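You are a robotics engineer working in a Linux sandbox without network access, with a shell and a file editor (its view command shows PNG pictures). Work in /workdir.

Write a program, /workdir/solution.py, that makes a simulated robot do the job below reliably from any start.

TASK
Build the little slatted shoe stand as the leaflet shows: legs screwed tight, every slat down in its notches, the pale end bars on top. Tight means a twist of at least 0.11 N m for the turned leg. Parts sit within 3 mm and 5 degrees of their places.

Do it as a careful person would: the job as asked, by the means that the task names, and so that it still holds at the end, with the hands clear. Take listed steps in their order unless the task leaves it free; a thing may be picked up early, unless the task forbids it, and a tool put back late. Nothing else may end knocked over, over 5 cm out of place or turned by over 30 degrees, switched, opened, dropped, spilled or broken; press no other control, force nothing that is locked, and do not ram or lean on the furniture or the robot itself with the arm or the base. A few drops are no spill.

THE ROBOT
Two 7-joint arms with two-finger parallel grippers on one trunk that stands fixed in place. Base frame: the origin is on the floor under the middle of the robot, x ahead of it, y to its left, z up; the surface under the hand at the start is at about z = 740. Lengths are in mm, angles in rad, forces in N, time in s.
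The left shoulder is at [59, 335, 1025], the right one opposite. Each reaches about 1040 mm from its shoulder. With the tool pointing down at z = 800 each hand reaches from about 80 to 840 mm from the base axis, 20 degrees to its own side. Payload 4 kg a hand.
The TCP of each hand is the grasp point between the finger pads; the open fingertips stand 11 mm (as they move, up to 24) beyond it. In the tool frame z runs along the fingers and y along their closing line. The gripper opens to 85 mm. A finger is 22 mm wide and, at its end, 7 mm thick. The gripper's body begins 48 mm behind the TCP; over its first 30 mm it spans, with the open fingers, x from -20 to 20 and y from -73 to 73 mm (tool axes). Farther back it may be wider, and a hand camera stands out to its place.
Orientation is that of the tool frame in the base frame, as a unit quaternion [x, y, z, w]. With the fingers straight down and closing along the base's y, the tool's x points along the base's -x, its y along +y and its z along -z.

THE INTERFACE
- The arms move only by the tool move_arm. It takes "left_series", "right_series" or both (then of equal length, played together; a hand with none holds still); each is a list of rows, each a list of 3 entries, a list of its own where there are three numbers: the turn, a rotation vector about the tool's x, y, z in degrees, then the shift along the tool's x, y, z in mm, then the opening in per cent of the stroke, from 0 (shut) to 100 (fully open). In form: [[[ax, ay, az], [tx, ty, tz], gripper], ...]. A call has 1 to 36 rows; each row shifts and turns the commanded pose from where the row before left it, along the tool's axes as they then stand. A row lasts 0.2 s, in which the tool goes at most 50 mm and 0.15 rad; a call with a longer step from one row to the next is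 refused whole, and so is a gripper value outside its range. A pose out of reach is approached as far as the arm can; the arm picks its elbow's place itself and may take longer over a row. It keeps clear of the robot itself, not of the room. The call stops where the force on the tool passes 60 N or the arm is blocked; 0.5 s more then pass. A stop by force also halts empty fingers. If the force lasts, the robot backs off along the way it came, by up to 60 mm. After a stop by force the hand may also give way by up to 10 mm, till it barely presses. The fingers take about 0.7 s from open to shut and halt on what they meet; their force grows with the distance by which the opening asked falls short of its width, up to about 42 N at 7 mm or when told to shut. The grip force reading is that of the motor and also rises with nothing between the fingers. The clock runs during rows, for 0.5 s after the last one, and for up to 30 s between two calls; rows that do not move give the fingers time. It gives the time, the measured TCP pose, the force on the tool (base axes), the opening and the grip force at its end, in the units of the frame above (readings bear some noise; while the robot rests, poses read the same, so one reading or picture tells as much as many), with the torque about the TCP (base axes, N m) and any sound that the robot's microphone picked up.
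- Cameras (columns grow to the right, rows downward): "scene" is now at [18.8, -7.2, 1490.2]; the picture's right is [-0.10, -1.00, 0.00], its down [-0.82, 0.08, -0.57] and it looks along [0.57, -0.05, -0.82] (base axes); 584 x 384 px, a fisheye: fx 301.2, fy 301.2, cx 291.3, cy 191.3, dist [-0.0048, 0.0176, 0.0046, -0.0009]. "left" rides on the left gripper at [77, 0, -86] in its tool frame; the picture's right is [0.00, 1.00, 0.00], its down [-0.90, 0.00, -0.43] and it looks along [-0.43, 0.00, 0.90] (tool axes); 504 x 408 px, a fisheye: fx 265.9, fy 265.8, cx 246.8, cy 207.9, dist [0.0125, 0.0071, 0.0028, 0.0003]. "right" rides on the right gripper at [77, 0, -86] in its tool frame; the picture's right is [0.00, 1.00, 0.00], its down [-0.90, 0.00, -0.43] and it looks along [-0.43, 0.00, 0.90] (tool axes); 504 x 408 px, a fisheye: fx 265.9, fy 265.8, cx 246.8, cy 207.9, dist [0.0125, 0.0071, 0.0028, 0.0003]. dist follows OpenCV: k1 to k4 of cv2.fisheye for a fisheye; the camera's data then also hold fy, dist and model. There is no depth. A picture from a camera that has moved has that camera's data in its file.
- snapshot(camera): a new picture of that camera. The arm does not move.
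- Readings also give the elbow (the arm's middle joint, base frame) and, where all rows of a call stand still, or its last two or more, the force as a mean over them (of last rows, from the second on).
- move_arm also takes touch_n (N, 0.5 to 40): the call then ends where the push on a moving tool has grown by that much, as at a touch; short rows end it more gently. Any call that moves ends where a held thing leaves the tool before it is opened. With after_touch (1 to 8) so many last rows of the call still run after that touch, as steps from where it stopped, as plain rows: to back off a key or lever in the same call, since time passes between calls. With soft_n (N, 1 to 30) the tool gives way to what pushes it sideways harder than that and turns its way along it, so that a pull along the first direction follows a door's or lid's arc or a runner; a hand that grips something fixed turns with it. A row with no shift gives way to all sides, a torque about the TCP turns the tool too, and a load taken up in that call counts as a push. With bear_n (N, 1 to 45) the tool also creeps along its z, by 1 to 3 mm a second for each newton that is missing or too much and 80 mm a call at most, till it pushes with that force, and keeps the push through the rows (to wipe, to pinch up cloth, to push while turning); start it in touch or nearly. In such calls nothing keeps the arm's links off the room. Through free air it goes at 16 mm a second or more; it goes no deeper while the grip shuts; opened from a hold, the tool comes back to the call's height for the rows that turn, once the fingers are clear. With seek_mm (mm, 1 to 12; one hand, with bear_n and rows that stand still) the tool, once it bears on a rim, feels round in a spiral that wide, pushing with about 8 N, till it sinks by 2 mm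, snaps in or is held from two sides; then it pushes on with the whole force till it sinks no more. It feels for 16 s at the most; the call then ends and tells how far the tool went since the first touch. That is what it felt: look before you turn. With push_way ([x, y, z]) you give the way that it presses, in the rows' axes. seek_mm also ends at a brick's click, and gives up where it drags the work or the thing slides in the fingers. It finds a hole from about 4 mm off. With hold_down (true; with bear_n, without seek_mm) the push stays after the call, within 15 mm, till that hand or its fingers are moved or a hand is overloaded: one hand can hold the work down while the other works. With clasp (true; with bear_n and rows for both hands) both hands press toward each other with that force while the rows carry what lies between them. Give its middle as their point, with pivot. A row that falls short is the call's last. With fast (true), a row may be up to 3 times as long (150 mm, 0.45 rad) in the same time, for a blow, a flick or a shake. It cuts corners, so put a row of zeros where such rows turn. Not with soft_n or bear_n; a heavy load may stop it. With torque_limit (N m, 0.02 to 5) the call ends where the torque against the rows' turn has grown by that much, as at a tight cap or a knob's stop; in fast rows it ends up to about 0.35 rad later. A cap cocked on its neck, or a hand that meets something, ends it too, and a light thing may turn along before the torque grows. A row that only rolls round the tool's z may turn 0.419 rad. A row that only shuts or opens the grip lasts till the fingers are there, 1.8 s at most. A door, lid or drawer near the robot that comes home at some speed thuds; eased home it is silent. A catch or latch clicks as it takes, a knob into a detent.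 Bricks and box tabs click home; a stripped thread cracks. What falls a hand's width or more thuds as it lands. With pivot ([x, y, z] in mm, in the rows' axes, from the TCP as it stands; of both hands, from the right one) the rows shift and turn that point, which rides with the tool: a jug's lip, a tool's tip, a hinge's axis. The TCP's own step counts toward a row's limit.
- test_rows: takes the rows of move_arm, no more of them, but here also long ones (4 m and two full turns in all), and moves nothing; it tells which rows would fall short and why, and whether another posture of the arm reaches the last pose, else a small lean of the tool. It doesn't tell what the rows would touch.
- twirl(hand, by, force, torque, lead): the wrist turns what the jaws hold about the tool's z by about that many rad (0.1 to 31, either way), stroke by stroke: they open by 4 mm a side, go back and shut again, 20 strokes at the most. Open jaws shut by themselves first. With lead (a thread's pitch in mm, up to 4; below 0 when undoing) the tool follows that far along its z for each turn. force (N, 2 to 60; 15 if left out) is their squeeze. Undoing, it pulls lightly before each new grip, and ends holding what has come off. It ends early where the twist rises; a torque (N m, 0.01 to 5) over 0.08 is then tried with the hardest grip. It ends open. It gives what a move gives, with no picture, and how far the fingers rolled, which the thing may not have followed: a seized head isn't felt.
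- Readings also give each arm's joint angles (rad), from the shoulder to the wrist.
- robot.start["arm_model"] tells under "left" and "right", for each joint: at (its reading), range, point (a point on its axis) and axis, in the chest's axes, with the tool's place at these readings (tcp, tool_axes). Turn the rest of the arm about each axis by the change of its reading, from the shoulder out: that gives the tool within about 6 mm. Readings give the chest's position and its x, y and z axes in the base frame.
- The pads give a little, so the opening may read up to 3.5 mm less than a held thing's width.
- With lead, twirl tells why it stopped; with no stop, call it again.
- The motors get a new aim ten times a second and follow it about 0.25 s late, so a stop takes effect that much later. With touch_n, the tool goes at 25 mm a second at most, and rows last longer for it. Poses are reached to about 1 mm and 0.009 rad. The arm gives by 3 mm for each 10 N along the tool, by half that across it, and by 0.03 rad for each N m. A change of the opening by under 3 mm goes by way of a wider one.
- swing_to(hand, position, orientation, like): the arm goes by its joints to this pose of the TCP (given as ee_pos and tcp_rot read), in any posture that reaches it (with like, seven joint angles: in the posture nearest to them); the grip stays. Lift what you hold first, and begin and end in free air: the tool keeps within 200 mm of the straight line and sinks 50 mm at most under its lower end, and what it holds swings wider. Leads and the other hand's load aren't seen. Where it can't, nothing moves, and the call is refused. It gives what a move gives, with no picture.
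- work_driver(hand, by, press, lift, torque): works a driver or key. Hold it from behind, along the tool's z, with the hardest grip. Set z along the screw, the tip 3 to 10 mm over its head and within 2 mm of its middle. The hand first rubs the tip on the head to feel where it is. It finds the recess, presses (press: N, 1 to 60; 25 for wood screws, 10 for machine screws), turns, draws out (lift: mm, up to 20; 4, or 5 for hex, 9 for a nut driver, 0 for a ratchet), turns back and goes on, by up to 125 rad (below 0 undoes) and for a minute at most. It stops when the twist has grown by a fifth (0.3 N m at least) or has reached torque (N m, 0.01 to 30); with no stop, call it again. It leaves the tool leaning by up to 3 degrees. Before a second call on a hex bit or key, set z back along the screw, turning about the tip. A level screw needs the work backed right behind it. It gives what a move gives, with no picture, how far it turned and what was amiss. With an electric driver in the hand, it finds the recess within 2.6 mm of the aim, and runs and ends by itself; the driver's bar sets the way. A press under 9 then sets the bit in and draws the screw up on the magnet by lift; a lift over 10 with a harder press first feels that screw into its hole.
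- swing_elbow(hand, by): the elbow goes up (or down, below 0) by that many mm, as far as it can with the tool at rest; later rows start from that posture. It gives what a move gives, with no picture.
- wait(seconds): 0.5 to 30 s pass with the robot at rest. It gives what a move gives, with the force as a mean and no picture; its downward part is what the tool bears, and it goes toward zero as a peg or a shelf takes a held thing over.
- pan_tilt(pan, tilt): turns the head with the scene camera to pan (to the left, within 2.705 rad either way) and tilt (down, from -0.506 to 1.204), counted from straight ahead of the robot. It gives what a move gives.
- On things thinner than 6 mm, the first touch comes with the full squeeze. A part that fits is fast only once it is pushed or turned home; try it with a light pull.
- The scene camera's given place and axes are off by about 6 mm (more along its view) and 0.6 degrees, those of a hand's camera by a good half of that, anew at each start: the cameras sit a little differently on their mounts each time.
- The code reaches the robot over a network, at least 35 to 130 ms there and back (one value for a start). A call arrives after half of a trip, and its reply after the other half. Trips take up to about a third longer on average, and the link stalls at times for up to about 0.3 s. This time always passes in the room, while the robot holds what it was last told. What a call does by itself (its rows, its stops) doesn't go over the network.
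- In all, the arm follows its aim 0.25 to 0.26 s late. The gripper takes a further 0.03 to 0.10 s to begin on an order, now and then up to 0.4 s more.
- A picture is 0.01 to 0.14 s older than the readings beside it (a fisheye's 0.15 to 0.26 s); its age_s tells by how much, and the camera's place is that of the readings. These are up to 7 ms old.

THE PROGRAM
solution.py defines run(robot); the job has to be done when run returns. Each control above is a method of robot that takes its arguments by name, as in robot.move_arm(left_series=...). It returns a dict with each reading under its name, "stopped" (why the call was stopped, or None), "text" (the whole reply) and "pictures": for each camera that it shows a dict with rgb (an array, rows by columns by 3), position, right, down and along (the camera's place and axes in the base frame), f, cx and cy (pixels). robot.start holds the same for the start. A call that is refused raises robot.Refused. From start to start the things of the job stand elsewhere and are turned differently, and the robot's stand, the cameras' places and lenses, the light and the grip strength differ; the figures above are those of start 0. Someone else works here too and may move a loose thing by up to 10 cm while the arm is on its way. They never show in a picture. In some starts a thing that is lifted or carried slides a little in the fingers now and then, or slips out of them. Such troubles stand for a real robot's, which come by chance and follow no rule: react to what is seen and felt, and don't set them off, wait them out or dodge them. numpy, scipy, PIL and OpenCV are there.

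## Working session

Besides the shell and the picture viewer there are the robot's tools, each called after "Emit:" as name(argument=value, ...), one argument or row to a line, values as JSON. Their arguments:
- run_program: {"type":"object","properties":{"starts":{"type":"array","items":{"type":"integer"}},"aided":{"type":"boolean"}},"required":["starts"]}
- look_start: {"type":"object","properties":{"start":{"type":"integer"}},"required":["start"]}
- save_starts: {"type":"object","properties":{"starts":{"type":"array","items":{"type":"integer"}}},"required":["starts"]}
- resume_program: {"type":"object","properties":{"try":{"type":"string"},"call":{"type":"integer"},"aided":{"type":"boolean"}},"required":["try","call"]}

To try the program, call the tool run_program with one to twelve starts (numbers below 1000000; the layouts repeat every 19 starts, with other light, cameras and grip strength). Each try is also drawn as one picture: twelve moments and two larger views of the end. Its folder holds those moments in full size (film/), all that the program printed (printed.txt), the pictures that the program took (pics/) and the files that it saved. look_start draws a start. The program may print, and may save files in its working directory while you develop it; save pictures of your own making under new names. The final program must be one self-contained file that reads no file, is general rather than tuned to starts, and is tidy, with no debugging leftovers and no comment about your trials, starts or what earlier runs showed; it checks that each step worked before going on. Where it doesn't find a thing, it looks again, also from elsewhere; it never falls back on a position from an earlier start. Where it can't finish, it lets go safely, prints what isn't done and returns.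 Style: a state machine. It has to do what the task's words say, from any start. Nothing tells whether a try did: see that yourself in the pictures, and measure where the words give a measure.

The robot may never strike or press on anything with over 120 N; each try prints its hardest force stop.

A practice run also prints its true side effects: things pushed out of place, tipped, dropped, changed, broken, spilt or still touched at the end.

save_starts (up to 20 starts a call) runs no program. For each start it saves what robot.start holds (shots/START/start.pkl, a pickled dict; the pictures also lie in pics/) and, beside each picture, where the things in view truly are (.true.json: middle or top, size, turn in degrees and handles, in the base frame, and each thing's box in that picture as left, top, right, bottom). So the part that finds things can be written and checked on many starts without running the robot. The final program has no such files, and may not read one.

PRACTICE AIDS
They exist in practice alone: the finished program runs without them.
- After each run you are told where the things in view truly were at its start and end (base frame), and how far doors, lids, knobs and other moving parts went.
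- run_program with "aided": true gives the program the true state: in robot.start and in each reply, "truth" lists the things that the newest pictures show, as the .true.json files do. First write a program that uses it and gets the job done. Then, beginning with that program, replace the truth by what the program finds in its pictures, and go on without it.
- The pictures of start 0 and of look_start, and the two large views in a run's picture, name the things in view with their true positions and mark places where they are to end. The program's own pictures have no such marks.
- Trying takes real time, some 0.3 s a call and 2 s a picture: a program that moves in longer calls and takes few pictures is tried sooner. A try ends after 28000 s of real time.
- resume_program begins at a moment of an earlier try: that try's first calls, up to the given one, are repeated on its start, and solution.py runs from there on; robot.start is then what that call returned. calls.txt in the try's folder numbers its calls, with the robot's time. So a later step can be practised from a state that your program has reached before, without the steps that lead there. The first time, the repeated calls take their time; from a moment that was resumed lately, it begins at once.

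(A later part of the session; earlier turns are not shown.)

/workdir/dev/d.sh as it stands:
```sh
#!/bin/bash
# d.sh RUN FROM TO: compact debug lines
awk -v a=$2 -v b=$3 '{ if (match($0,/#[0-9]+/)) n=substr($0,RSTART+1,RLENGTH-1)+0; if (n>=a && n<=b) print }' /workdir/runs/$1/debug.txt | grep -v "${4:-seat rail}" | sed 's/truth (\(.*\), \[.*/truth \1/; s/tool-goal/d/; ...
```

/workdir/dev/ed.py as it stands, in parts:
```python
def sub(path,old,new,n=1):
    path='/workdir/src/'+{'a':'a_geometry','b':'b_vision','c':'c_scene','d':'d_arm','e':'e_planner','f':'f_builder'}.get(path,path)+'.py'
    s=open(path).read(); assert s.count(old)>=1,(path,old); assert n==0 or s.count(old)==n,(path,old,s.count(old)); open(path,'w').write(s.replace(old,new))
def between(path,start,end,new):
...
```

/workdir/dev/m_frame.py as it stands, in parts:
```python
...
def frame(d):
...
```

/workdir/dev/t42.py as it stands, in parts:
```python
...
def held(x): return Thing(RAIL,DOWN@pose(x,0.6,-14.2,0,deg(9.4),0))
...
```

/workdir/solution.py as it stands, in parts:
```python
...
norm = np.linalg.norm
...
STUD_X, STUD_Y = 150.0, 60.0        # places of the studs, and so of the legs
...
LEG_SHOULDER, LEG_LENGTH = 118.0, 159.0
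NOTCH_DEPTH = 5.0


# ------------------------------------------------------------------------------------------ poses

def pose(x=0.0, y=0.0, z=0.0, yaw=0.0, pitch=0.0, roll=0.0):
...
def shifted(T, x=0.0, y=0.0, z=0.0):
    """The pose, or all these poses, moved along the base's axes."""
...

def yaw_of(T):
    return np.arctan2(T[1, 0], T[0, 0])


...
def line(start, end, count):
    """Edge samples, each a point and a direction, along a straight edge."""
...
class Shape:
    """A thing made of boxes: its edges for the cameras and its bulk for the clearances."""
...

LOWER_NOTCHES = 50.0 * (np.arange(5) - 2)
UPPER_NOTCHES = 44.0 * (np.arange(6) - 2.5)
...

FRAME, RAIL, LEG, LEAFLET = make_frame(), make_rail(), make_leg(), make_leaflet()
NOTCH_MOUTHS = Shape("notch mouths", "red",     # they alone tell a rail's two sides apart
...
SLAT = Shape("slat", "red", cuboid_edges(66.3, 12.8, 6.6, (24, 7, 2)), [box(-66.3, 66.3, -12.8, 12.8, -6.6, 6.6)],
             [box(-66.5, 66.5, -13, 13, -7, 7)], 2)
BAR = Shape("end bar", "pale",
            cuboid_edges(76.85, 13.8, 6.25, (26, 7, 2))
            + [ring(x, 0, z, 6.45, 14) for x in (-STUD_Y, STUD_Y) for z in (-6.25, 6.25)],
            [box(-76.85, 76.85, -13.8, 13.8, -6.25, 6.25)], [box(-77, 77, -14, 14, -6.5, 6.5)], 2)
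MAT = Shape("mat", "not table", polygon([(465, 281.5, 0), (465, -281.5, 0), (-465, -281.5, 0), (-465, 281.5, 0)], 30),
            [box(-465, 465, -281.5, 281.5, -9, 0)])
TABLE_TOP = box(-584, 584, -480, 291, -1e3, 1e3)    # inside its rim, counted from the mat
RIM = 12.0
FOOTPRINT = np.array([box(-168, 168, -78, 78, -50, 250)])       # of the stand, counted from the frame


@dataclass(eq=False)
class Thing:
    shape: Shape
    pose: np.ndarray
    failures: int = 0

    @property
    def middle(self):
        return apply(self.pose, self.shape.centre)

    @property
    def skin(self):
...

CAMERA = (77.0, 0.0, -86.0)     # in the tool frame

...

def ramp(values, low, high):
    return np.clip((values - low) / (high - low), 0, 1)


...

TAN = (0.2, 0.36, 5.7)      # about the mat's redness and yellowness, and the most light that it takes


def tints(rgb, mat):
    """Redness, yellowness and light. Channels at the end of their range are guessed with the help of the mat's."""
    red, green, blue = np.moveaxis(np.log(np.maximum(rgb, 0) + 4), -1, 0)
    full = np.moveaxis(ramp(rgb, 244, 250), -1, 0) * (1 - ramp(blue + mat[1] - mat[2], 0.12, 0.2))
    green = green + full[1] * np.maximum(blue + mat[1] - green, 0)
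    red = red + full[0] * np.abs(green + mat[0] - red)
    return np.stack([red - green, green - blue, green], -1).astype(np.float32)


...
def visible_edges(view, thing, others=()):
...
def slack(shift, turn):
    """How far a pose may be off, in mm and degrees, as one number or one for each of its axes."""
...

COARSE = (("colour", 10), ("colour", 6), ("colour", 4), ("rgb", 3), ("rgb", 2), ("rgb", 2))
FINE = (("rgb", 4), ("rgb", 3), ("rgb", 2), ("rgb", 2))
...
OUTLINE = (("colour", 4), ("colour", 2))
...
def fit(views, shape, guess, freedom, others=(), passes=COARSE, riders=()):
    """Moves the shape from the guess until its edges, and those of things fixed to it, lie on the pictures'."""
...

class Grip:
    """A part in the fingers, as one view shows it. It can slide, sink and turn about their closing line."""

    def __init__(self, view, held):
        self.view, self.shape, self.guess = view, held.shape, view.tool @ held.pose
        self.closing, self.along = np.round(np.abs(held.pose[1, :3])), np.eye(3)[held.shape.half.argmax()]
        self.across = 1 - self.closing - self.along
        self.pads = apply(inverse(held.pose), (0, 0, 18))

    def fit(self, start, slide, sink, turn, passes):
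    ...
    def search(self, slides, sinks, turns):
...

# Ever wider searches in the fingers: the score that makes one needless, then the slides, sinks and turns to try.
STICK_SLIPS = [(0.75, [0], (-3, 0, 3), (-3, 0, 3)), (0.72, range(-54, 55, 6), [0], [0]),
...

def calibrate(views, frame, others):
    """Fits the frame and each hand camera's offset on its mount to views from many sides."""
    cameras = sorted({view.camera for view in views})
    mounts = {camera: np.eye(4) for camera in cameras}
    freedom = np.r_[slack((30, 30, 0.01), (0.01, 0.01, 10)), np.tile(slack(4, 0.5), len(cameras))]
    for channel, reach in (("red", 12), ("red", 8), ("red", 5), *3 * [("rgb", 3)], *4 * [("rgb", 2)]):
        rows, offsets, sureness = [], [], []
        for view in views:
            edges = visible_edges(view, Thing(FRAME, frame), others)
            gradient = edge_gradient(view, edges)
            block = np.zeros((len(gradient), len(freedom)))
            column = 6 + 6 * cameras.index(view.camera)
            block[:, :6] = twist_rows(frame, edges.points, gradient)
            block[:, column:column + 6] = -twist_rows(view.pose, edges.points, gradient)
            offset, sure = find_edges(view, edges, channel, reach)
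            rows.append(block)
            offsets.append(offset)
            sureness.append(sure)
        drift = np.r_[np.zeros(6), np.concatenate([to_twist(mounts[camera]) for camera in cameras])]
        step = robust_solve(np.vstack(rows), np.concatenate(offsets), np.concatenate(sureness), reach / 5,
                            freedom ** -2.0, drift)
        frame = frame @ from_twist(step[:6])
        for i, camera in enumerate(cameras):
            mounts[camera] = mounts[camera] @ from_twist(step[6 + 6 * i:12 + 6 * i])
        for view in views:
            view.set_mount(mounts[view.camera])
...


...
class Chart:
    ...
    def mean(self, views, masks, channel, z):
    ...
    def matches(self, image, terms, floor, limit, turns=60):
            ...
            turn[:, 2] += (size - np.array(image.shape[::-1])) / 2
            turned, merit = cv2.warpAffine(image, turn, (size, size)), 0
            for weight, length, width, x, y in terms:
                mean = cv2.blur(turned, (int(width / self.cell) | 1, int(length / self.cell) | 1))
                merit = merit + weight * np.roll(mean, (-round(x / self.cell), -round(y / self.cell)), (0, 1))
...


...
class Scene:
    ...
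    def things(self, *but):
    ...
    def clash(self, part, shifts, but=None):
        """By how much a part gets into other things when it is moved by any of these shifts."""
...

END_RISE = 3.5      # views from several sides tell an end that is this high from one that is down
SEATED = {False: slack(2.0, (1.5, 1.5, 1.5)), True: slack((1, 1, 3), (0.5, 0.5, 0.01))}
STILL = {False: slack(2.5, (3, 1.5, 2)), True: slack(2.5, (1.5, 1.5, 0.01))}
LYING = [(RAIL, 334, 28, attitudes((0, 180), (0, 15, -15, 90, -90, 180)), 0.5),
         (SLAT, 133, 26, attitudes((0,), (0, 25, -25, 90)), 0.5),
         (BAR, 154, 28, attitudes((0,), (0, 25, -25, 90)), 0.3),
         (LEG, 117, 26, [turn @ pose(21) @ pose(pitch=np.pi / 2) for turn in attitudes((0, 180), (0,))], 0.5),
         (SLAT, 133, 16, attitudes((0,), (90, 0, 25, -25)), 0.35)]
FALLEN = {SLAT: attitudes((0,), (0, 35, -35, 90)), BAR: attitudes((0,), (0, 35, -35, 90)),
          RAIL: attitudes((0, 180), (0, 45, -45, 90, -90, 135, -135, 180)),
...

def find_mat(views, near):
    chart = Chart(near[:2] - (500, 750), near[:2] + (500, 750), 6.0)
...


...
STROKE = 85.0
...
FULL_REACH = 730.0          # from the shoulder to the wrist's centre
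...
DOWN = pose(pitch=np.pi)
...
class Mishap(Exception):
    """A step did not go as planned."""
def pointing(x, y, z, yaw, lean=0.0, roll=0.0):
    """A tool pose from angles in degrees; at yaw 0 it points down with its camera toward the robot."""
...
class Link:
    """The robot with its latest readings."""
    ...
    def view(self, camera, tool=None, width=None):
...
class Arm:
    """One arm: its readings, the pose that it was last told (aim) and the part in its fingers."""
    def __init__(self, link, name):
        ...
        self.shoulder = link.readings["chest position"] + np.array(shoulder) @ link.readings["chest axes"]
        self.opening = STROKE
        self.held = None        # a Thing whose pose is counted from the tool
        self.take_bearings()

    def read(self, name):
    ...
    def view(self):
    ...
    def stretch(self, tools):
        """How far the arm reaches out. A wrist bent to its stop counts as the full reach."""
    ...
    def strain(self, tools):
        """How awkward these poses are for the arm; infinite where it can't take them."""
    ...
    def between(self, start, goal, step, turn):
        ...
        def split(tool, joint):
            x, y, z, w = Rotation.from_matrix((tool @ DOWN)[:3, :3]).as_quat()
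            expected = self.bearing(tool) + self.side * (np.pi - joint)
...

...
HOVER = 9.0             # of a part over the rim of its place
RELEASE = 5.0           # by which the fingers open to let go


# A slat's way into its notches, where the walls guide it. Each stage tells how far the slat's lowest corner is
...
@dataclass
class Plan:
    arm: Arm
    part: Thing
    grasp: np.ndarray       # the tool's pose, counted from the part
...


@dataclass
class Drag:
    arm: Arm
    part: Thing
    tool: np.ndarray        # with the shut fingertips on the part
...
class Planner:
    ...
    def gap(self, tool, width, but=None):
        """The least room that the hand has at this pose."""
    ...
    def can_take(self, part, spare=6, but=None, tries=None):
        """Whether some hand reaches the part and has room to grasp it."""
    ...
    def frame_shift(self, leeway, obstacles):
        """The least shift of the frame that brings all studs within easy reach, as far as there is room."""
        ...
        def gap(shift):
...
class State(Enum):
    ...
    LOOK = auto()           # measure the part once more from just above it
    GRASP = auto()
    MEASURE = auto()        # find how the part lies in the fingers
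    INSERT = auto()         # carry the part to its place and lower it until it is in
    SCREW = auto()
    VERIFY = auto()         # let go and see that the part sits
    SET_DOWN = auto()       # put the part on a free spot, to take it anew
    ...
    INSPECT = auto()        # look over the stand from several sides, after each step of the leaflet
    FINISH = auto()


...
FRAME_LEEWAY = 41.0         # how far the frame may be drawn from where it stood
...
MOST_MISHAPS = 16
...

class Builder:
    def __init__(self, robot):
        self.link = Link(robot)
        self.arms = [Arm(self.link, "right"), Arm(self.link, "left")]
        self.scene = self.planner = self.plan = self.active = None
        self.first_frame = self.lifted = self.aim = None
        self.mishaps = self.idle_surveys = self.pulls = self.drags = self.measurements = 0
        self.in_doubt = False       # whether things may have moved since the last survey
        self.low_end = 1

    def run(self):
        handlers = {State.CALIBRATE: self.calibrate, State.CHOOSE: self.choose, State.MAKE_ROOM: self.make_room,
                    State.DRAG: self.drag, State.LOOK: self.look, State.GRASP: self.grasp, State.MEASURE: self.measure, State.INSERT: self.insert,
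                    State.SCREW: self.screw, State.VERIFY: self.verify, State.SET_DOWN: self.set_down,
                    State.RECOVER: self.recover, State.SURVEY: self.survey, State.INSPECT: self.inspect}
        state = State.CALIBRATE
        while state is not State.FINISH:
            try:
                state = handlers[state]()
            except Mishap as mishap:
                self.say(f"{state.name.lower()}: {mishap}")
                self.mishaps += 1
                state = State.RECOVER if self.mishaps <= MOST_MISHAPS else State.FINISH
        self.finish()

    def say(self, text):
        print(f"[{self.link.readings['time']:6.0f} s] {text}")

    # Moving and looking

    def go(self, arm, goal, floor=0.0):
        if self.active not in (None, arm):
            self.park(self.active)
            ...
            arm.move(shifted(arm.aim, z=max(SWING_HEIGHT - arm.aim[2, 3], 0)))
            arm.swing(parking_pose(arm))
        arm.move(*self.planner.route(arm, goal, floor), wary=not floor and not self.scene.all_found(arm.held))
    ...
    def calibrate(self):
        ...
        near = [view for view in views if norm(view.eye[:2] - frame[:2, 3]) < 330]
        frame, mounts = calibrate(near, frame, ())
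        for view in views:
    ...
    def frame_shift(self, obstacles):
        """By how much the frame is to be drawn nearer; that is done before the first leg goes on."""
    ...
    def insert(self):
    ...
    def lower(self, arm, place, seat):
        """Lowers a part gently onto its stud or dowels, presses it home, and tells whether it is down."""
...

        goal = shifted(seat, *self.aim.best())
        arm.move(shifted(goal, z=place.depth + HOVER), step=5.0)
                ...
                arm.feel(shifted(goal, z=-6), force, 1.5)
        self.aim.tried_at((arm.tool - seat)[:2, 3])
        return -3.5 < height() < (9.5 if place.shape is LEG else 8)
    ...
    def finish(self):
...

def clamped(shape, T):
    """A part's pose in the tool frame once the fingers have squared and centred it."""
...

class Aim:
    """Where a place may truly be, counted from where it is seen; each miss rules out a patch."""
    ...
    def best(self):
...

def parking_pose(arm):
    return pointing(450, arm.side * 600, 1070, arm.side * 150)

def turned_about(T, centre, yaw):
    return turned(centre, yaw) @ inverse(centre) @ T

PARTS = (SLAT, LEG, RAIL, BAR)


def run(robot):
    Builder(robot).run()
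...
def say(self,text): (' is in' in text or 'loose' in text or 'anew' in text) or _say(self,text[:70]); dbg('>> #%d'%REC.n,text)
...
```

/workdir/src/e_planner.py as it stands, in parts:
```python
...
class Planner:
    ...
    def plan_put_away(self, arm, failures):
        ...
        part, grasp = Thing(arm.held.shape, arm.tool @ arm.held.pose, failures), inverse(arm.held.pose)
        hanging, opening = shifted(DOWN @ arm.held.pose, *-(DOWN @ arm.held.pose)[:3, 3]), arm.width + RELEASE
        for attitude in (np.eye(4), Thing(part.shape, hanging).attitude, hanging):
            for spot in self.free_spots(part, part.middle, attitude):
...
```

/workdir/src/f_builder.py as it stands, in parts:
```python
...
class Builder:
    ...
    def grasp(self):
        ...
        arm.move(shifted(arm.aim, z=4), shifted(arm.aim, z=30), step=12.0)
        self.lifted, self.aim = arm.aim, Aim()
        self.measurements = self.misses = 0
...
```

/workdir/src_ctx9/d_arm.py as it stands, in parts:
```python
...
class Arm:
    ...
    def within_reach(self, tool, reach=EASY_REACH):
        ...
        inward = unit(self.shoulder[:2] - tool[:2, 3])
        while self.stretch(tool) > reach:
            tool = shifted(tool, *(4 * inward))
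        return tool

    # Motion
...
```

```bash
cd /workdir/dev; ./d.sh 028_start192 121 166 | cut -c1-170; echo; ./d.sh 028_start190 51 58; echo;  ./d.sh 028_start193 320 327; ./d.sh 028_start193 351 360
```

```text
 #122 fit frame 0.88 n291 616.4 -60.6 787 | 90.6 0 0 moved 2.25 0.17 -0.00 | -0.00 0.00 0.08
 #122 fit slat 0.92 n64 617 -160.3 789 | -179.2 -1.4 0.2 moved 0.47 -0.31 -0.03 | 0.15 -1.43 0.20
 seat lower slat 1 True 0.47 -0.31 -0.03 | 0.15 -1.43 0.20
>> #122 lower slat 1 is in
== #122 t=264 real=355 choose 
== #122 t=264 real=355 look right slat -> lower slat 2 part 438.1 -77.7 756 | 0.1 -0 -0 grasp 12 0 20 | 0 -0 0 open 48
 #124 fit slat 0.99 n73 438.2 -78.2 755.1 | -0 -1.8 -0.1 moved 0.12 -0.52 -0.88 | -0.12 -1.76 -0.14
 #124 fit slat 0.92 n73 438.2 -78.2 756 | -0 -0 -0 moved 0.01 -0.00 -0.00 | -0.00 -0.00 0.02
 #124 fit slat 0.88 n73 438.7 -77.4 756 | -0.2 -0 -0 moved 0.52 0.77 0.00 | -0.00 -0.00 -0.17
== #124 t=270 real=359 grasp 
 #127 feel False d [ 0.08 0.38 -0. ] rot [-0. 0. -0.19] F [ 0.3 -0.5 -0.6] T [ 0.03 -0.02 0.02] z 776 stretch 474 q7 103/137
== #129 t=279 real=364 measure 
 #130 measure 0.88 -11.9 0.3 -19.9 | 0.1 -0.1 -0 change 0.14 0.33 0.07 | 0.00 -0.12 0.06 mid [439.11 -77.17 785.55] truth [438, -78, 785], -90
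== #130 t=279 real=364 insert 
 #132 as_before 0.78 -11.9 0 -19.9 | 0 -0.1 -0 change -0.22 0.46 0.04 | 0.00 0.02 0.06 mid [ 616.69 -110.68 803.32] truth [616, -111, 803], -89
 #132 fit frame 0.86 n209 616.4 -60.7 787 | 90.6 0 0 moved -0.10 -0.00 0.00 | 0.00 -0.00 -0.02
 #134 feel True d [-0.5 0.16 5.91] rot [ 0.11 -0.19 -0.11] F [0.4 0.1 1.1] T [ 0. -0.03 -0.01] z 813.1 stretch 658 q7 131/144
 #136 feel True d [-0.68 0.52 5.21] rot [ 0.14 -0. -0.02] F [ 0.6 -0.7 -0.2] T [-0.01 -0.01 0.01] z 809 stretch 623 q7 132/149
== #136 t=295 real=377 verify 
 #140 fit frame 0.86 n299 616.4 -59.4 787 | 90.6 0 0 moved 1.39 0.05 0.00 | -0.00 -0.00 0.09
 #140 fit slat 0.88 n64 615.7 -109.1 792.3 | -180 1.6 0.1 moved 1.23 -0.23 3.31 | 0.12 1.62 -0.63
 seat lower slat 2 False 1.23 -0.23 3.31 | 0.12 1.62 -0.63
>> #140 verify: lower slat 2 doesn't sit in its place
== #140 t=299 real=380 recover 
== #140 t=299 real=380 survey 
 #165 fit frame 0.86 n954 616.5 -59.7 787 | 90.6 0 0 moved -0.38 -0.13 0.00 | 0.00 0.00 -0.01
 seat lower slat 2 True -0.71 -0.37 0.46 | 0.26 -0.03 0.05
>> #165 loose: 6 x slat, 4 x leg, 2 x rail, 2 x end bar
== #165 t=346 real=413 choose 
== #165 t=346 real=414 look right end bar -> 691.4 -486.3 755.5 | 180 0 0 part 621.4 -291.3 755.5 | -0 -0 0 grasp 0 -0 20.5 | 180 -0 0 open 50

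>> #51 loose: 11 x slat, 4 x leg, 2 x rail, 2 x end bar
== #51 t=94 real=208 choose 
== #51 t=94 real=211 look left slat -> lower slat 5 part 437.4 103.8 756 | 0.2 -0 0 grasp 12 0 20 | 0 -0 0 open 48
 #53 fit slat 0.98 n73 437.1 103.5 759 | -0.1 1 -0.3 moved -0.25 -0.31 2.97 | -0.31 1.00 -0.33
 #53 fit slat 0.88 n66 437.1 102.9 756 | -0.2 0 0 moved 0.01 -0.62 -0.00 | 0.00 0.00 -0.10
 #53 fit slat 0.97 n66 437.3 103.7 756 | 0 0 0 moved 0.13 0.73 0.00 | -0.00 -0.00 0.19
== #53 t=131 real=222 grasp 
 #56 feel True d [ 0.53 -1.15 8.1 ] rot [ 0. -0. 0.23] F [-0.7 0. 1.9] T [0.05 0.05 0.02] z 784.1 stretch 452 q7 120/140
>> #57 grasp: the fingers met something on the way down
== #57 t=138 real=226 recover 
== #57 t=138 real=226 survey 

 #320 fit frame 0.90 n2633 566.5 -8.5 787 | 89.7 -0 -0 moved -0.17 1.27 0.00 | 0.00 0.00 0.11
== #320 t=1029 real=926 choose 
== #320 t=1029 real=927 look right rail -> rail 1 part 491 -367.7 760 | -0.1 0 0 grasp 0 -0 20 | 180 -0 0 open 52
 #322 fit rail 0.90 n160 490.9 -367.6 759.3 | -0.1 0.4 -0.5 moved -0.08 0.09 -0.71 | -0.46 0.36 0.04
 #322 fit rail 0.92 n77 491.4 -367.4 760.7 | -0 -0 179.8 moved 0.37 -0.27 -0.65 | -0.18 0.05 -0.08
 #322 fit rail 0.91 n78 490.7 -367.4 760 | -0 0 180 moved -0.69 0.01 -0.00 | -0.00 -0.00 0.01
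 #322 fit rail 0.89 n161 491.2 -367.4 760 | -0 0 -0 moved 0.24 0.14 0.00 | -0.00 0.03 0.03
 #322 fit notch mouths 0.80 n36 491.2 -367.4 760 | -0 0 -0 moved 0.05 -0.00 -0.00 | -0.00 0.00 -0.00
 #322 fit notch mouths 0.05 n36 489 -367.4 760 | 180 -0 0 moved 2.12 -0.00 0.00 | 0.00 0.00 -0.00
== #322 t=1039 real=932 grasp 
 #325 feel True d [-0.58 -1.07 11.29] rot [ 0. 0.03 -0.15] F [ 0. -1.8 0.8] T [0. 0.03 0.02] z 791.3 stretch 440 q7 7/-5
>> #326 grasp: the fingers met something on the way down
== #326 t=1046 real=936 recover 
== #326 t=1046 real=936 survey 
 #351 fit frame 0.90 n1286 566.6 -8.5 787 | 89.6 -0 -0 moved 0.03 -0.18 0.00 | -0.00 0.00 -0.05
>> #351 loose: 6 x slat, 0 x leg, 2 x rail, 2 x end bar
== #351 t=1091 real=972 choose 
== #351 t=1091 real=973 look right rail -> rail 1 part 506.7 -427.2 760 | -4.3 -0 -0 grasp 0 -0 20 | 180 -0 0 open 52
 #354 fit rail 0.90 n162 507.4 -426.4 760.4 | -4.2 -0.1 0.4 moved 0.62 0.82 0.39 | 0.41 -0.06 0.05
 #354 fit rail 0.94 n78 508.1 -426.7 760.3 | -4.2 0.1 179.6 moved 1.36 -0.56 -0.26 | -0.41 -0.11 -0.04
 #354 fit rail 0.93 n78 507.5 -426.6 760 | -4.2 0 180 moved -0.68 -0.05 -0.00 | -0.00 -0.00 -0.00
 #354 fit rail 0.90 n161 507.2 -426.6 760 | -4.3 0 0 moved -0.23 -0.17 0.00 | 0.00 0.01 -0.08
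 #354 fit notch mouths 0.74 n36 507.1 -426.6 760 | -4.3 0 0 moved -0.02 -0.00 -0.00 | -0.00 -0.00 0.00
 #354 fit notch mouths 0.04 n36 505.3 -426.4 760 | 175.7 -0 -0 moved 1.84 0.00 0.00 | 0.00 0.00 -0.00
== #354 t=1109 real=980 grasp 
 #357 feel False d [ 1.13 -0.44 0.4 ] rot [-0.13 -0.44 0.06] F [0.7 0.7 0.2] T [-0.03 -0.04 -0.03] z 780.4 stretch 466 q7 9/-3
>> #359 grasp: the rail slipped out of the right hand
== #359 t=1119 real=985 recover 
== #359 t=1119 real=985 survey 
```

```bash
cd /workdir; awk 'length>120{print FILENAME":"FNR": "length": "$0}' src/*.py; dev/build.sh final; python -m pyflakes solution.py 2>&1 | head; python -m pycodestyle --max-line-length=120 solution.py 2>&1 | head -3; python - <<'E'
import ast,re,collections
s=open('/workdir/solution.py').read(); t=ast.parse(s)
names=set()
for n in ast.walk(t):
    if isinstance(n,(ast.FunctionDef,ast.ClassDef)): names.add(n.name)
    if isinstance(n,ast.Name) and isinstance(n.ctx,ast.Store): names.add(n.id)
    if isinstance(n,ast.Attribute) and isinstance(n.ctx,ast.Store): names.add(n.attr)
    if isinstance(n,ast.arg): names.add(n.arg)
loads=collections.Counter()
for n in ast.walk(t):
    if isinstance(n,ast.Name) and isinstance(n.ctx,ast.Load): loads[n.id]+=1
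    if isinstance(n,ast.Attribute) and isinstance(n.ctx,ast.Load): loads[n.attr]+=1
print([n for n in names if not loads[n]])
# unused locals / args
for f in ast.walk(t):
    if isinstance(f,ast.FunctionDef):
        st={n.id for n in ast.walk(f) if isinstance(n,ast.Name) and isinstance(n.ctx,ast.Store)}|{a.arg for a in f.args.args}
        ld={n.id for n in ast.walk(f) if isinstance(n,ast.Name) and isinstance(n.ctx,ast.Load)}
        u=st-ld-{'_','self'}
        if u: print(f.name,u)
E
dev/build.sh
```

```text
src/a_geometry.py:277: 121:                      [line((x + side, 8, 10.9), (x + side, 14.8, 10.9), 3) for x in UPPER_NOTCHES for side in (-14, 14)],
src/b_vision.py:79: 124:         self.maps = {"red": red, "pale": pale, "table": teal, "not table": 1 - teal, "rgb": rgb, "edge": ramp(slope, 3, 10)}
src/b_vision.py:424: 125:         merit = ndimage.map_coordinates(smooth, np.moveaxis((lines - self.low) / self.cell, -1, 0), order=1, cval=-1).mean(1)
src/c_scene.py:411: 123:             part.pose = fit([view], SLAT, part.pose, slack((1, 1, 0.01), (0.01, 0.01, 1)), self.things(part), OUTLINE).pose
src/e_planner.py:121: 122:             free = opening and out is not None and all(self.gap(shifted(tool, *at), width, part) > 0 for at, width in way)
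src/e_planner.py:140: 122:         costs = costs + arm.strain(picks) + part.failures * np.random.default_rng(part.failures).uniform(1, 3, len(costs))
src/e_planner.py:288: 124:             if scene.clash(part, np.linspace(0.1, 1, 6)[:, None] * shift) > 0.004 or not self.can_take(moved, 14, part, 60):
src/e_planner.py:329: 125:         return min((shift for shift in shifts if norm(shift) <= max(leeway, 0) and min(gap(shift), gap(shift / 2)) >= least),
src/f_builder.py:58: 146:                     State.DRAG: self.drag, State.LOOK: self.look, State.GRASP: self.grasp, State.MEASURE: self.measure, State.INSERT: self.insert,
src/f_builder.py:135: 126:             fits = [fit([view], FRAME, frame, slack(0.1, 0.01), passes=FINE[-1:]) for view in near if view.camera == arm.name]
src/f_builder.py:164: 128:         self.say("loose: " + ", ".join(f"{sum(each.shape is shape for each in scene.loose)} x {shape.name}" for shape in PARTS))
src/f_builder.py:204: 122:         return self.planner.frame_shift(FRAME_LEEWAY - norm((self.scene.frame.pose - self.first_frame)[:2, 3]), obstacles)
src/f_builder.py:374: 124:         if askew or arm.stretch(shifted(seat, z=place.depth + HOVER)) > FULL_REACH or self.planner.gap(seat, arm.width) < 0:
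python3.13: No module named pyflakes
python3.13: No module named pycodestyle
['_']
between {'x', 'y'}
split {'x', 'y'}
```

```bash
cd /workdir; rm -rf src_ctx10; cp -r src src_ctx10; cat > /tmp/e2.py <<'E'
import sys; sys.path.insert(0,'/workdir/dev')
from ed import *
def path(k): return '/workdir/src/'+{'a':'a_geometry','b':'b_vision','c':'c_scene','d':'d_arm','e':'e_planner','f':'f_builder'}[k]+'.py'
def cut(k,start,end):
    s=open(path(k)).read(); a=s.index(start); b=s.index(end,a+1) if end else len(s)
    open(path(k),'w').write(s[:a]+s[b:]); return s[a:b]
def before(k,mark,text): sub(k,mark,text+mark)

# a
cut('a','LOWER_NOTCHES = 50.0','FRAME, RAIL, LEG, LEAFLET')
sub('a','''NOTCH_DEPTH = 5.0
''','''NOTCH_DEPTH = 5.0
LOWER_NOTCHES = 50.0 * (np.arange(5) - 2)
UPPER_NOTCHES = 44.0 * (np.arange(6) - 2.5)
STUDS = [(x, y) for y in (STUD_Y, -STUD_Y) for x in (-STUD_X, STUD_X)]
''')
sub('a','''[line((x + side, 8, 10.9), (x + side, 14.8, 10.9), 3) for x in UPPER_NOTCHES for side in (-14, 14)],
                     RAIL.boxes)''','''[line((x, 8, 10.9), (x, 14.8, 10.9), 3) for x in np.add.outer(UPPER_NOTCHES, (-14, 14)).flat],
                     RAIL.boxes)''')
sub('a','''MAT = Shape("mat"''','''PARTS = (SLAT, LEG, RAIL, BAR)
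MAT = Shape("mat"''')
cut('f','PARTS = (SLAT','def run(robot)')
t=cut('f','def turned_about','def run(robot)')
before('a','def yaw_of(T):',t.replace('yaw):\n','yaw):\n    """The pose turned about the vertical through the origin of another."""\n'))
sub('a','''RIM = 12.0
''','''RIM = 12.0      # its width
''')
sub('a','''class Thing:
''','''class Thing:
    """A shape at a pose, and how often a hand has failed with it."""
''')
sub('a','''CAMERA = (77.0''','''# ------------------------------------------------------------------------------------------- hand

CAMERA = (77.0''')

# b
sub('b','''        self.maps = {"red": red, "pale": pale, "table": teal, "not table": 1 - teal, "rgb": rgb, "edge": ramp(slope, 3, 10)}''',
'''        self.maps = {"red": red, "pale": pale, "table": teal, "not table": 1 - teal,
                     "rgb": rgb, "edge": ramp(slope, 3, 10)}''')
sub('b','''        merit = ndimage.map_coordinates(smooth, np.moveaxis((lines - self.low) / self.cell, -1, 0), order=1, cval=-1).mean(1)''',
'''        cells = np.moveaxis((lines - self.low) / self.cell, -1, 0)
        merit = ndimage.map_coordinates(smooth, cells, order=1, cval=-1).mean(1)''')
t=cut('b','# Ever wider searches','def calibrate(')
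before('b','class Grip:',t)
t=cut('b','TAN = (0.2','def tints(')
sub('b','''def ramp(values''',t+'def ramp(values')
sub('b','COARSE = (("colour", 10)','''# The passes of a fit: the channel in which edges are sought, and how many pixels to each side.
COARSE = (("colour", 10)''')
sub('b','''            turned, merit = cv2.warpAffine(image, turn, (size, size)), 0''','''            aligned, merit = cv2.warpAffine(image, turn, (size, size)), 0''')
sub('b','cv2.blur(turned,','cv2.blur(aligned,')
sub('b','def calibrate(views, frame, others):','def calibrate_cameras(views, frame):')
sub('b','edges = visible_edges(view, Thing(FRAME, frame), others)','edges = visible_edges(view, Thing(FRAME, frame))')
sub('f','calibrate(near, frame, ())','calibrate_cameras(near, frame)')

# c
t=cut('c','END_RISE = 3.5','def find_mat(')
sub('c','''@dataclass(eq=False)
class Place:''','''END_RISE = 3.5      # views from several sides tell an end that is this high from one that is down

# The leeway of a fit, for a part in its place and for one on the table; the key tells whether it is a leg.
SEATED = {False: slack(2.0, (1.5, 1.5, 1.5)), True: slack((1, 1, 3), (0.5, 0.5, 0.01))}
STILL = {False: slack(2.5, (3, 1.5, 2)), True: slack(2.5, (1.5, 1.5, 0.01))}

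# Parts on the table: the shape, its length and width from above, the attitudes to try, the least match.
'''+t[t.index('LYING = '):t.index('FALLEN = ')]+'''
# The attitudes to try for a part that has fallen, counted from its length.
'''+t[t.index('FALLEN = '):]+'''@dataclass(eq=False)
class Place:''')
sub('c','''            part.pose = fit([view], SLAT, part.pose, slack((1, 1, 0.01), (0.01, 0.01, 1)), self.things(part), OUTLINE).pose''',
'''            flat = slack((1, 1, 0.01), (0.01, 0.01, 1))
            part.pose = fit([view], SLAT, part.pose, flat, self.things(part), OUTLINE).pose''')

# d
sub('d','''            x, y, z, w = Rotation.from_matrix((tool @ DOWN)[:3, :3]).as_quat()''','''            z, w = Rotation.from_matrix((tool @ DOWN)[:3, :3]).as_quat()[2:]''')
t=cut('f','def parking_pose','def run(robot)')
sub('d','''        self.opening = STROKE
        self.held = None ''','''        self.parking = pointing(450, self.side * 600, 1070, self.side * 150)
        self.opening = STROKE
        self.held = None ''')
sub('f','parking_pose(arm)','arm.parking',0)

# e
sub('e','''            free = opening and out is not None and all(self.gap(shifted(tool, *at), width, part) > 0 for at, width in way)''',
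'''            gaps = (self.gap(shifted(tool, *at), width, part) for at, width in way)
            free = opening and out is not None and all(gap > 0 for gap in gaps)''')
sub('e','''        costs = costs + arm.strain(picks) + part.failures * np.random.default_rng(part.failures).uniform(1, 3, len(costs))''',
'''        chance = part.failures * np.random.default_rng(part.failures).uniform(1, 3, len(costs))
        costs = costs + arm.strain(picks) + chance''')
sub('e','''            if scene.clash(part, np.linspace(0.1, 1, 6)[:, None] * shift) > 0.004 or not self.can_take(moved, 14, part, 60):''',
'''            way = np.linspace(0.1, 1, 6)[:, None] * shift
            if scene.clash(part, way) > 0.004 or not self.can_take(moved, 14, part, 60):''')
sub('e','''        return min((shift for shift in shifts if norm(shift) <= max(leeway, 0) and min(gap(shift), gap(shift / 2)) >= least),
                   key=cost)''','''        shifts = shifts[norm(shifts, axis=1) <= max(leeway, 0)]
        return min((shift for shift in shifts if min(gap(shift), gap(shift / 2)) >= least), key=cost)''')
sub('e','''        hanging, opening = shifted(DOWN @ arm.held.pose, *-(DOWN @ arm.held.pose)[:3, 3]), arm.width + RELEASE
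''','''        hanging, opening = DOWN @ arm.held.pose, arm.width + RELEASE
        hanging[:3, 3] = 0
''')
sub('e','''RELEASE = 5.0           # by which the fingers open to let go

''','''RELEASE = 5.0           # by which the fingers open to let go
''')
t=cut('f','def clamped(','def run(robot)')
t=t.replace('class Aim:','class Belief:')
before('e','@dataclass\nclass Plan:',t)
sub('e','''class Plan:
''','''class Plan:
    """How a hand brings a part somewhere."""
''')
sub('e','''class Drag:
''','''class Drag:
    """How a hand draws a part over the table."""
''')

# f
sub('f','self.lifted, self.aim = arm.aim, Aim()','self.lifted, self.belief = arm.aim, Belief()')
sub('f','self.aim.best()','self.belief.best()'); sub('f','self.aim.tried_at','self.belief.tried_at')
between('f','class Builder:','    def say(self','''class Builder:
    """The state machine. Each state is a method that gives the next state or raises a Mishap."""

    def __init__(self, robot):
        self.link = Link(robot)
        self.arms = [Arm(self.link, "right"), Arm(self.link, "left")]
        self.scene = self.planner = self.plan = None
        self.active = None          # the arm that isn't parked
        self.first_frame = None     # the frame's pose before it was drawn
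        self.lifted = None          # the tool's pose at which the held part is measured
        self.belief = None          # where the held part's place may truly be
        self.in_doubt = False       # whether things may have moved since the last survey
        self.low_end = 1            # the end of the last slat that went in first
        self.mishaps = self.idle_surveys = self.pulls = self.drags = self.measurements = self.misses = 0

    def run(self):
        handlers = {State.CALIBRATE: self.calibrate, State.CHOOSE: self.choose, State.MAKE_ROOM: self.make_room,
                    State.DRAG: self.drag, State.LOOK: self.look, State.GRASP: self.grasp,
                    State.MEASURE: self.measure, State.INSERT: self.insert, State.SCREW: self.screw,
                    State.VERIFY: self.verify, State.SET_DOWN: self.set_down, State.RECOVER: self.recover,
                    State.SURVEY: self.survey, State.INSPECT: self.inspect}
        state = State.CALIBRATE
        while state is not State.FINISH:
            try:
                state = handlers[state]()
            except Mishap as mishap:
                self.say(f"{state.name.lower()}: {mishap}")
                self.mishaps += 1
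                state = State.RECOVER if self.mishaps <= MOST_MISHAPS else State.FINISH
        self.finish()

''')
sub('f','''            fits = [fit([view], FRAME, frame, slack(0.1, 0.01), passes=FINE[-1:]) for view in near if view.camera == arm.name]''',
'''            own = [view for view in near if view.camera == arm.name]
            fits = [fit([view], FRAME, frame, slack(0.1, 0.01), passes=FINE[-1:]) for view in own]''')
sub('f','''        self.say("loose: " + ", ".join(f"{sum(each.shape is shape for each in scene.loose)} x {shape.name}" for shape in PARTS))''',
'''        shapes = [thing.shape for thing in scene.loose]
        self.say("loose: " + ", ".join(f"{shapes.count(shape)} x {shape.name}" for shape in PARTS))''')
sub('f','''        return self.planner.frame_shift(FRAME_LEEWAY - norm((self.scene.frame.pose - self.first_frame)[:2, 3]), obstacles)''',
'''        drawn = norm((self.scene.frame.pose - self.first_frame)[:2, 3])
        return self.planner.frame_shift(FRAME_LEEWAY - drawn, obstacles)''')
sub('f','''        if askew or arm.stretch(shifted(seat, z=place.depth + HOVER)) > FULL_REACH or self.planner.gap(seat, arm.width) < 0:''',
'''        too_far = arm.stretch(shifted(seat, z=place.depth + HOVER)) > FULL_REACH
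        if askew or too_far or self.planner.gap(seat, arm.width) < 0:''')
sub('f','''    FINISH = auto()
''','''    FINISH = auto()         # clear the hands and tell what isn't done
''')
sub('f','''    SCREW = auto()
''','''    SCREW = auto()          # turn a leg until it is tight
''')
sub('f','''    GRASP = auto()
''','''    GRASP = auto()          # take the part and lift it
''')
E
python /tmp/e2.py && awk 'length>120{print FILENAME":"FNR": "length": "$0}' src/*.py; dev/build.sh final; python - <<'E'
import re
s=open('/workdir/solution.py').read()
exec(compile(s,'s','exec'))
print(re.findall(r'\n{4,}.*',s)); 
for m in re.finditer(r'(?<!\n\n)\n(def |class |@|# ---)',s): 
    ctx=s[m.start()-60:m.end()+30]
    if not re.search(r'@\S+\n(def|class)',ctx) and not re.search(r'# -+ [a-z ]+\n\n(def|@|class)',ctx): print(repr(ctx))
E
grep -n "calibrate(\|Aim\b\|parking_pose" dev/*.py | head
```

```text
[]
'----------------------------------------------------- poses\n\ndef pose(x=0.0, y=0.0, z=0.0, yaw='
'---------------------------------------------------- shapes\n\ndef line(start, end, count):\n    "'
'    return [arm.within_reach(tool, reach) for tool in poses]\n# ---------------------------------'
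'--------------------------------------------- state machine\n\nclass State(Enum):\n    CALIBRATE = a'
dev/a3.py:11:    F,m=calibrate(near,F,())
dev/a4.py:7:F,m=calibrate(near,F,())
dev/a5.py:12:        F,m=calibrate(near,F,()); pickle.dump((F,m),open(f'cal{i}.pkl','wb'))
dev/e1.py:112:sub('f','''self.aim = arm.aim, 0, plan.place and Aim(plan.place.play)''','''self.aim = arm.aim, 0, Aim()''')
dev/e3.py:364:sub('f','''parking_pose(arm), TALLEST))''','''parking_pose(arm), self.scene.ceiling()))''')
dev/e3.py:407:sub('f','''        self.lifted, self.measurements, self.aim = arm.aim, 0, Aim()
dev/e3.py:408:        return State.MEASURE''','''        self.lifted, self.measurements, self.aim = arm.aim, 0, Aim()
dev/t1.py:11:    F,m=calibrate(cal,f.pose,[]); t2=time.time()
dev/t33.py:24:    frame,mounts=calibrate(near,frame,())
dev/x2.py:6:        arm.move(high, *arm.between(high, parking_pose(arm), 40.0, 0.135))
```

```bash
cd /workdir; cat > /tmp/e3.py <<'E'
import sys; sys.path.insert(0,'/workdir/dev')
from ed import *
sub('d','''        while self.stretch(tool) > reach:
            tool = shifted(tool, *(4 * inward))
        return tool
''','''        poses = (shifted(tool, *(way * inward)) for way in range(0, 500, 4))
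        return next((each for each in poses if self.stretch(each) <= reach), tool)
''')
sub('f','''            except Mishap as mishap:
                self.say(f"{state.name.lower()}: {mishap}")''','''            except (Mishap, ValueError) as mishap:      # the latter from a fit that has no solution
                self.say(f"{state.name.lower()}: {mishap}")''')
sub('e','''for tool in poses]
''','''for tool in poses]


''',0) if False else None
p='/workdir/src/e_planner.py'; s=open(p).read().rstrip('\n')+'\n\n\n'; open(p,'w').write(s)
E
python /tmp/e3.py; dev/build.sh; grep -n "Mishap" dev/wrap.py; cd dev; OMP_NUM_THREADS=1 python t59.py | head -4; OMP_NUM_THREADS=1 timeout 300 python t11.py 3 | tail -5
```

```text
26.3
0 390.6 -5.4 756.0 | 179.8 -0.0 0.0 0.2 s
8 390.6 -5.4 756.7 | 179.8 -0.0 0.0 0.2 s
16 390.6 -5.4 759.8 | 179.8 -0.0 0.0 0.2 s
  left  upper slat 4  from  517  347 g -12.0 -0.0 20.0 | 180.0 -0.0 0.0 op 48 st 451 640 q7  -13  -44 n13 zmax 995  0.1s 0.0s
  left  upper slat 3  from  361  339 g -12.0 -0.0 20.0 | 180.0 -0.0 0.0 op 48 st 296 664 q7  -22  -47 n16 zmax 995  0.1s 0.0s
  right end bar 1     from  566 -287 g -0.0 0.0 23.0 | 0.0 -0.0 0.0 op 50 st 512 586 q7  -16  -29 n9 zmax 997  0.1s 0.0s
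  right end bar 2     from  520 -529 g 4.2 0.0 22.0 | 0.0 10.0 0.0 op 50 st 445 691 q7    3  -56 n22 zmax 997  0.0s 0.0s
State.INSPECT
```

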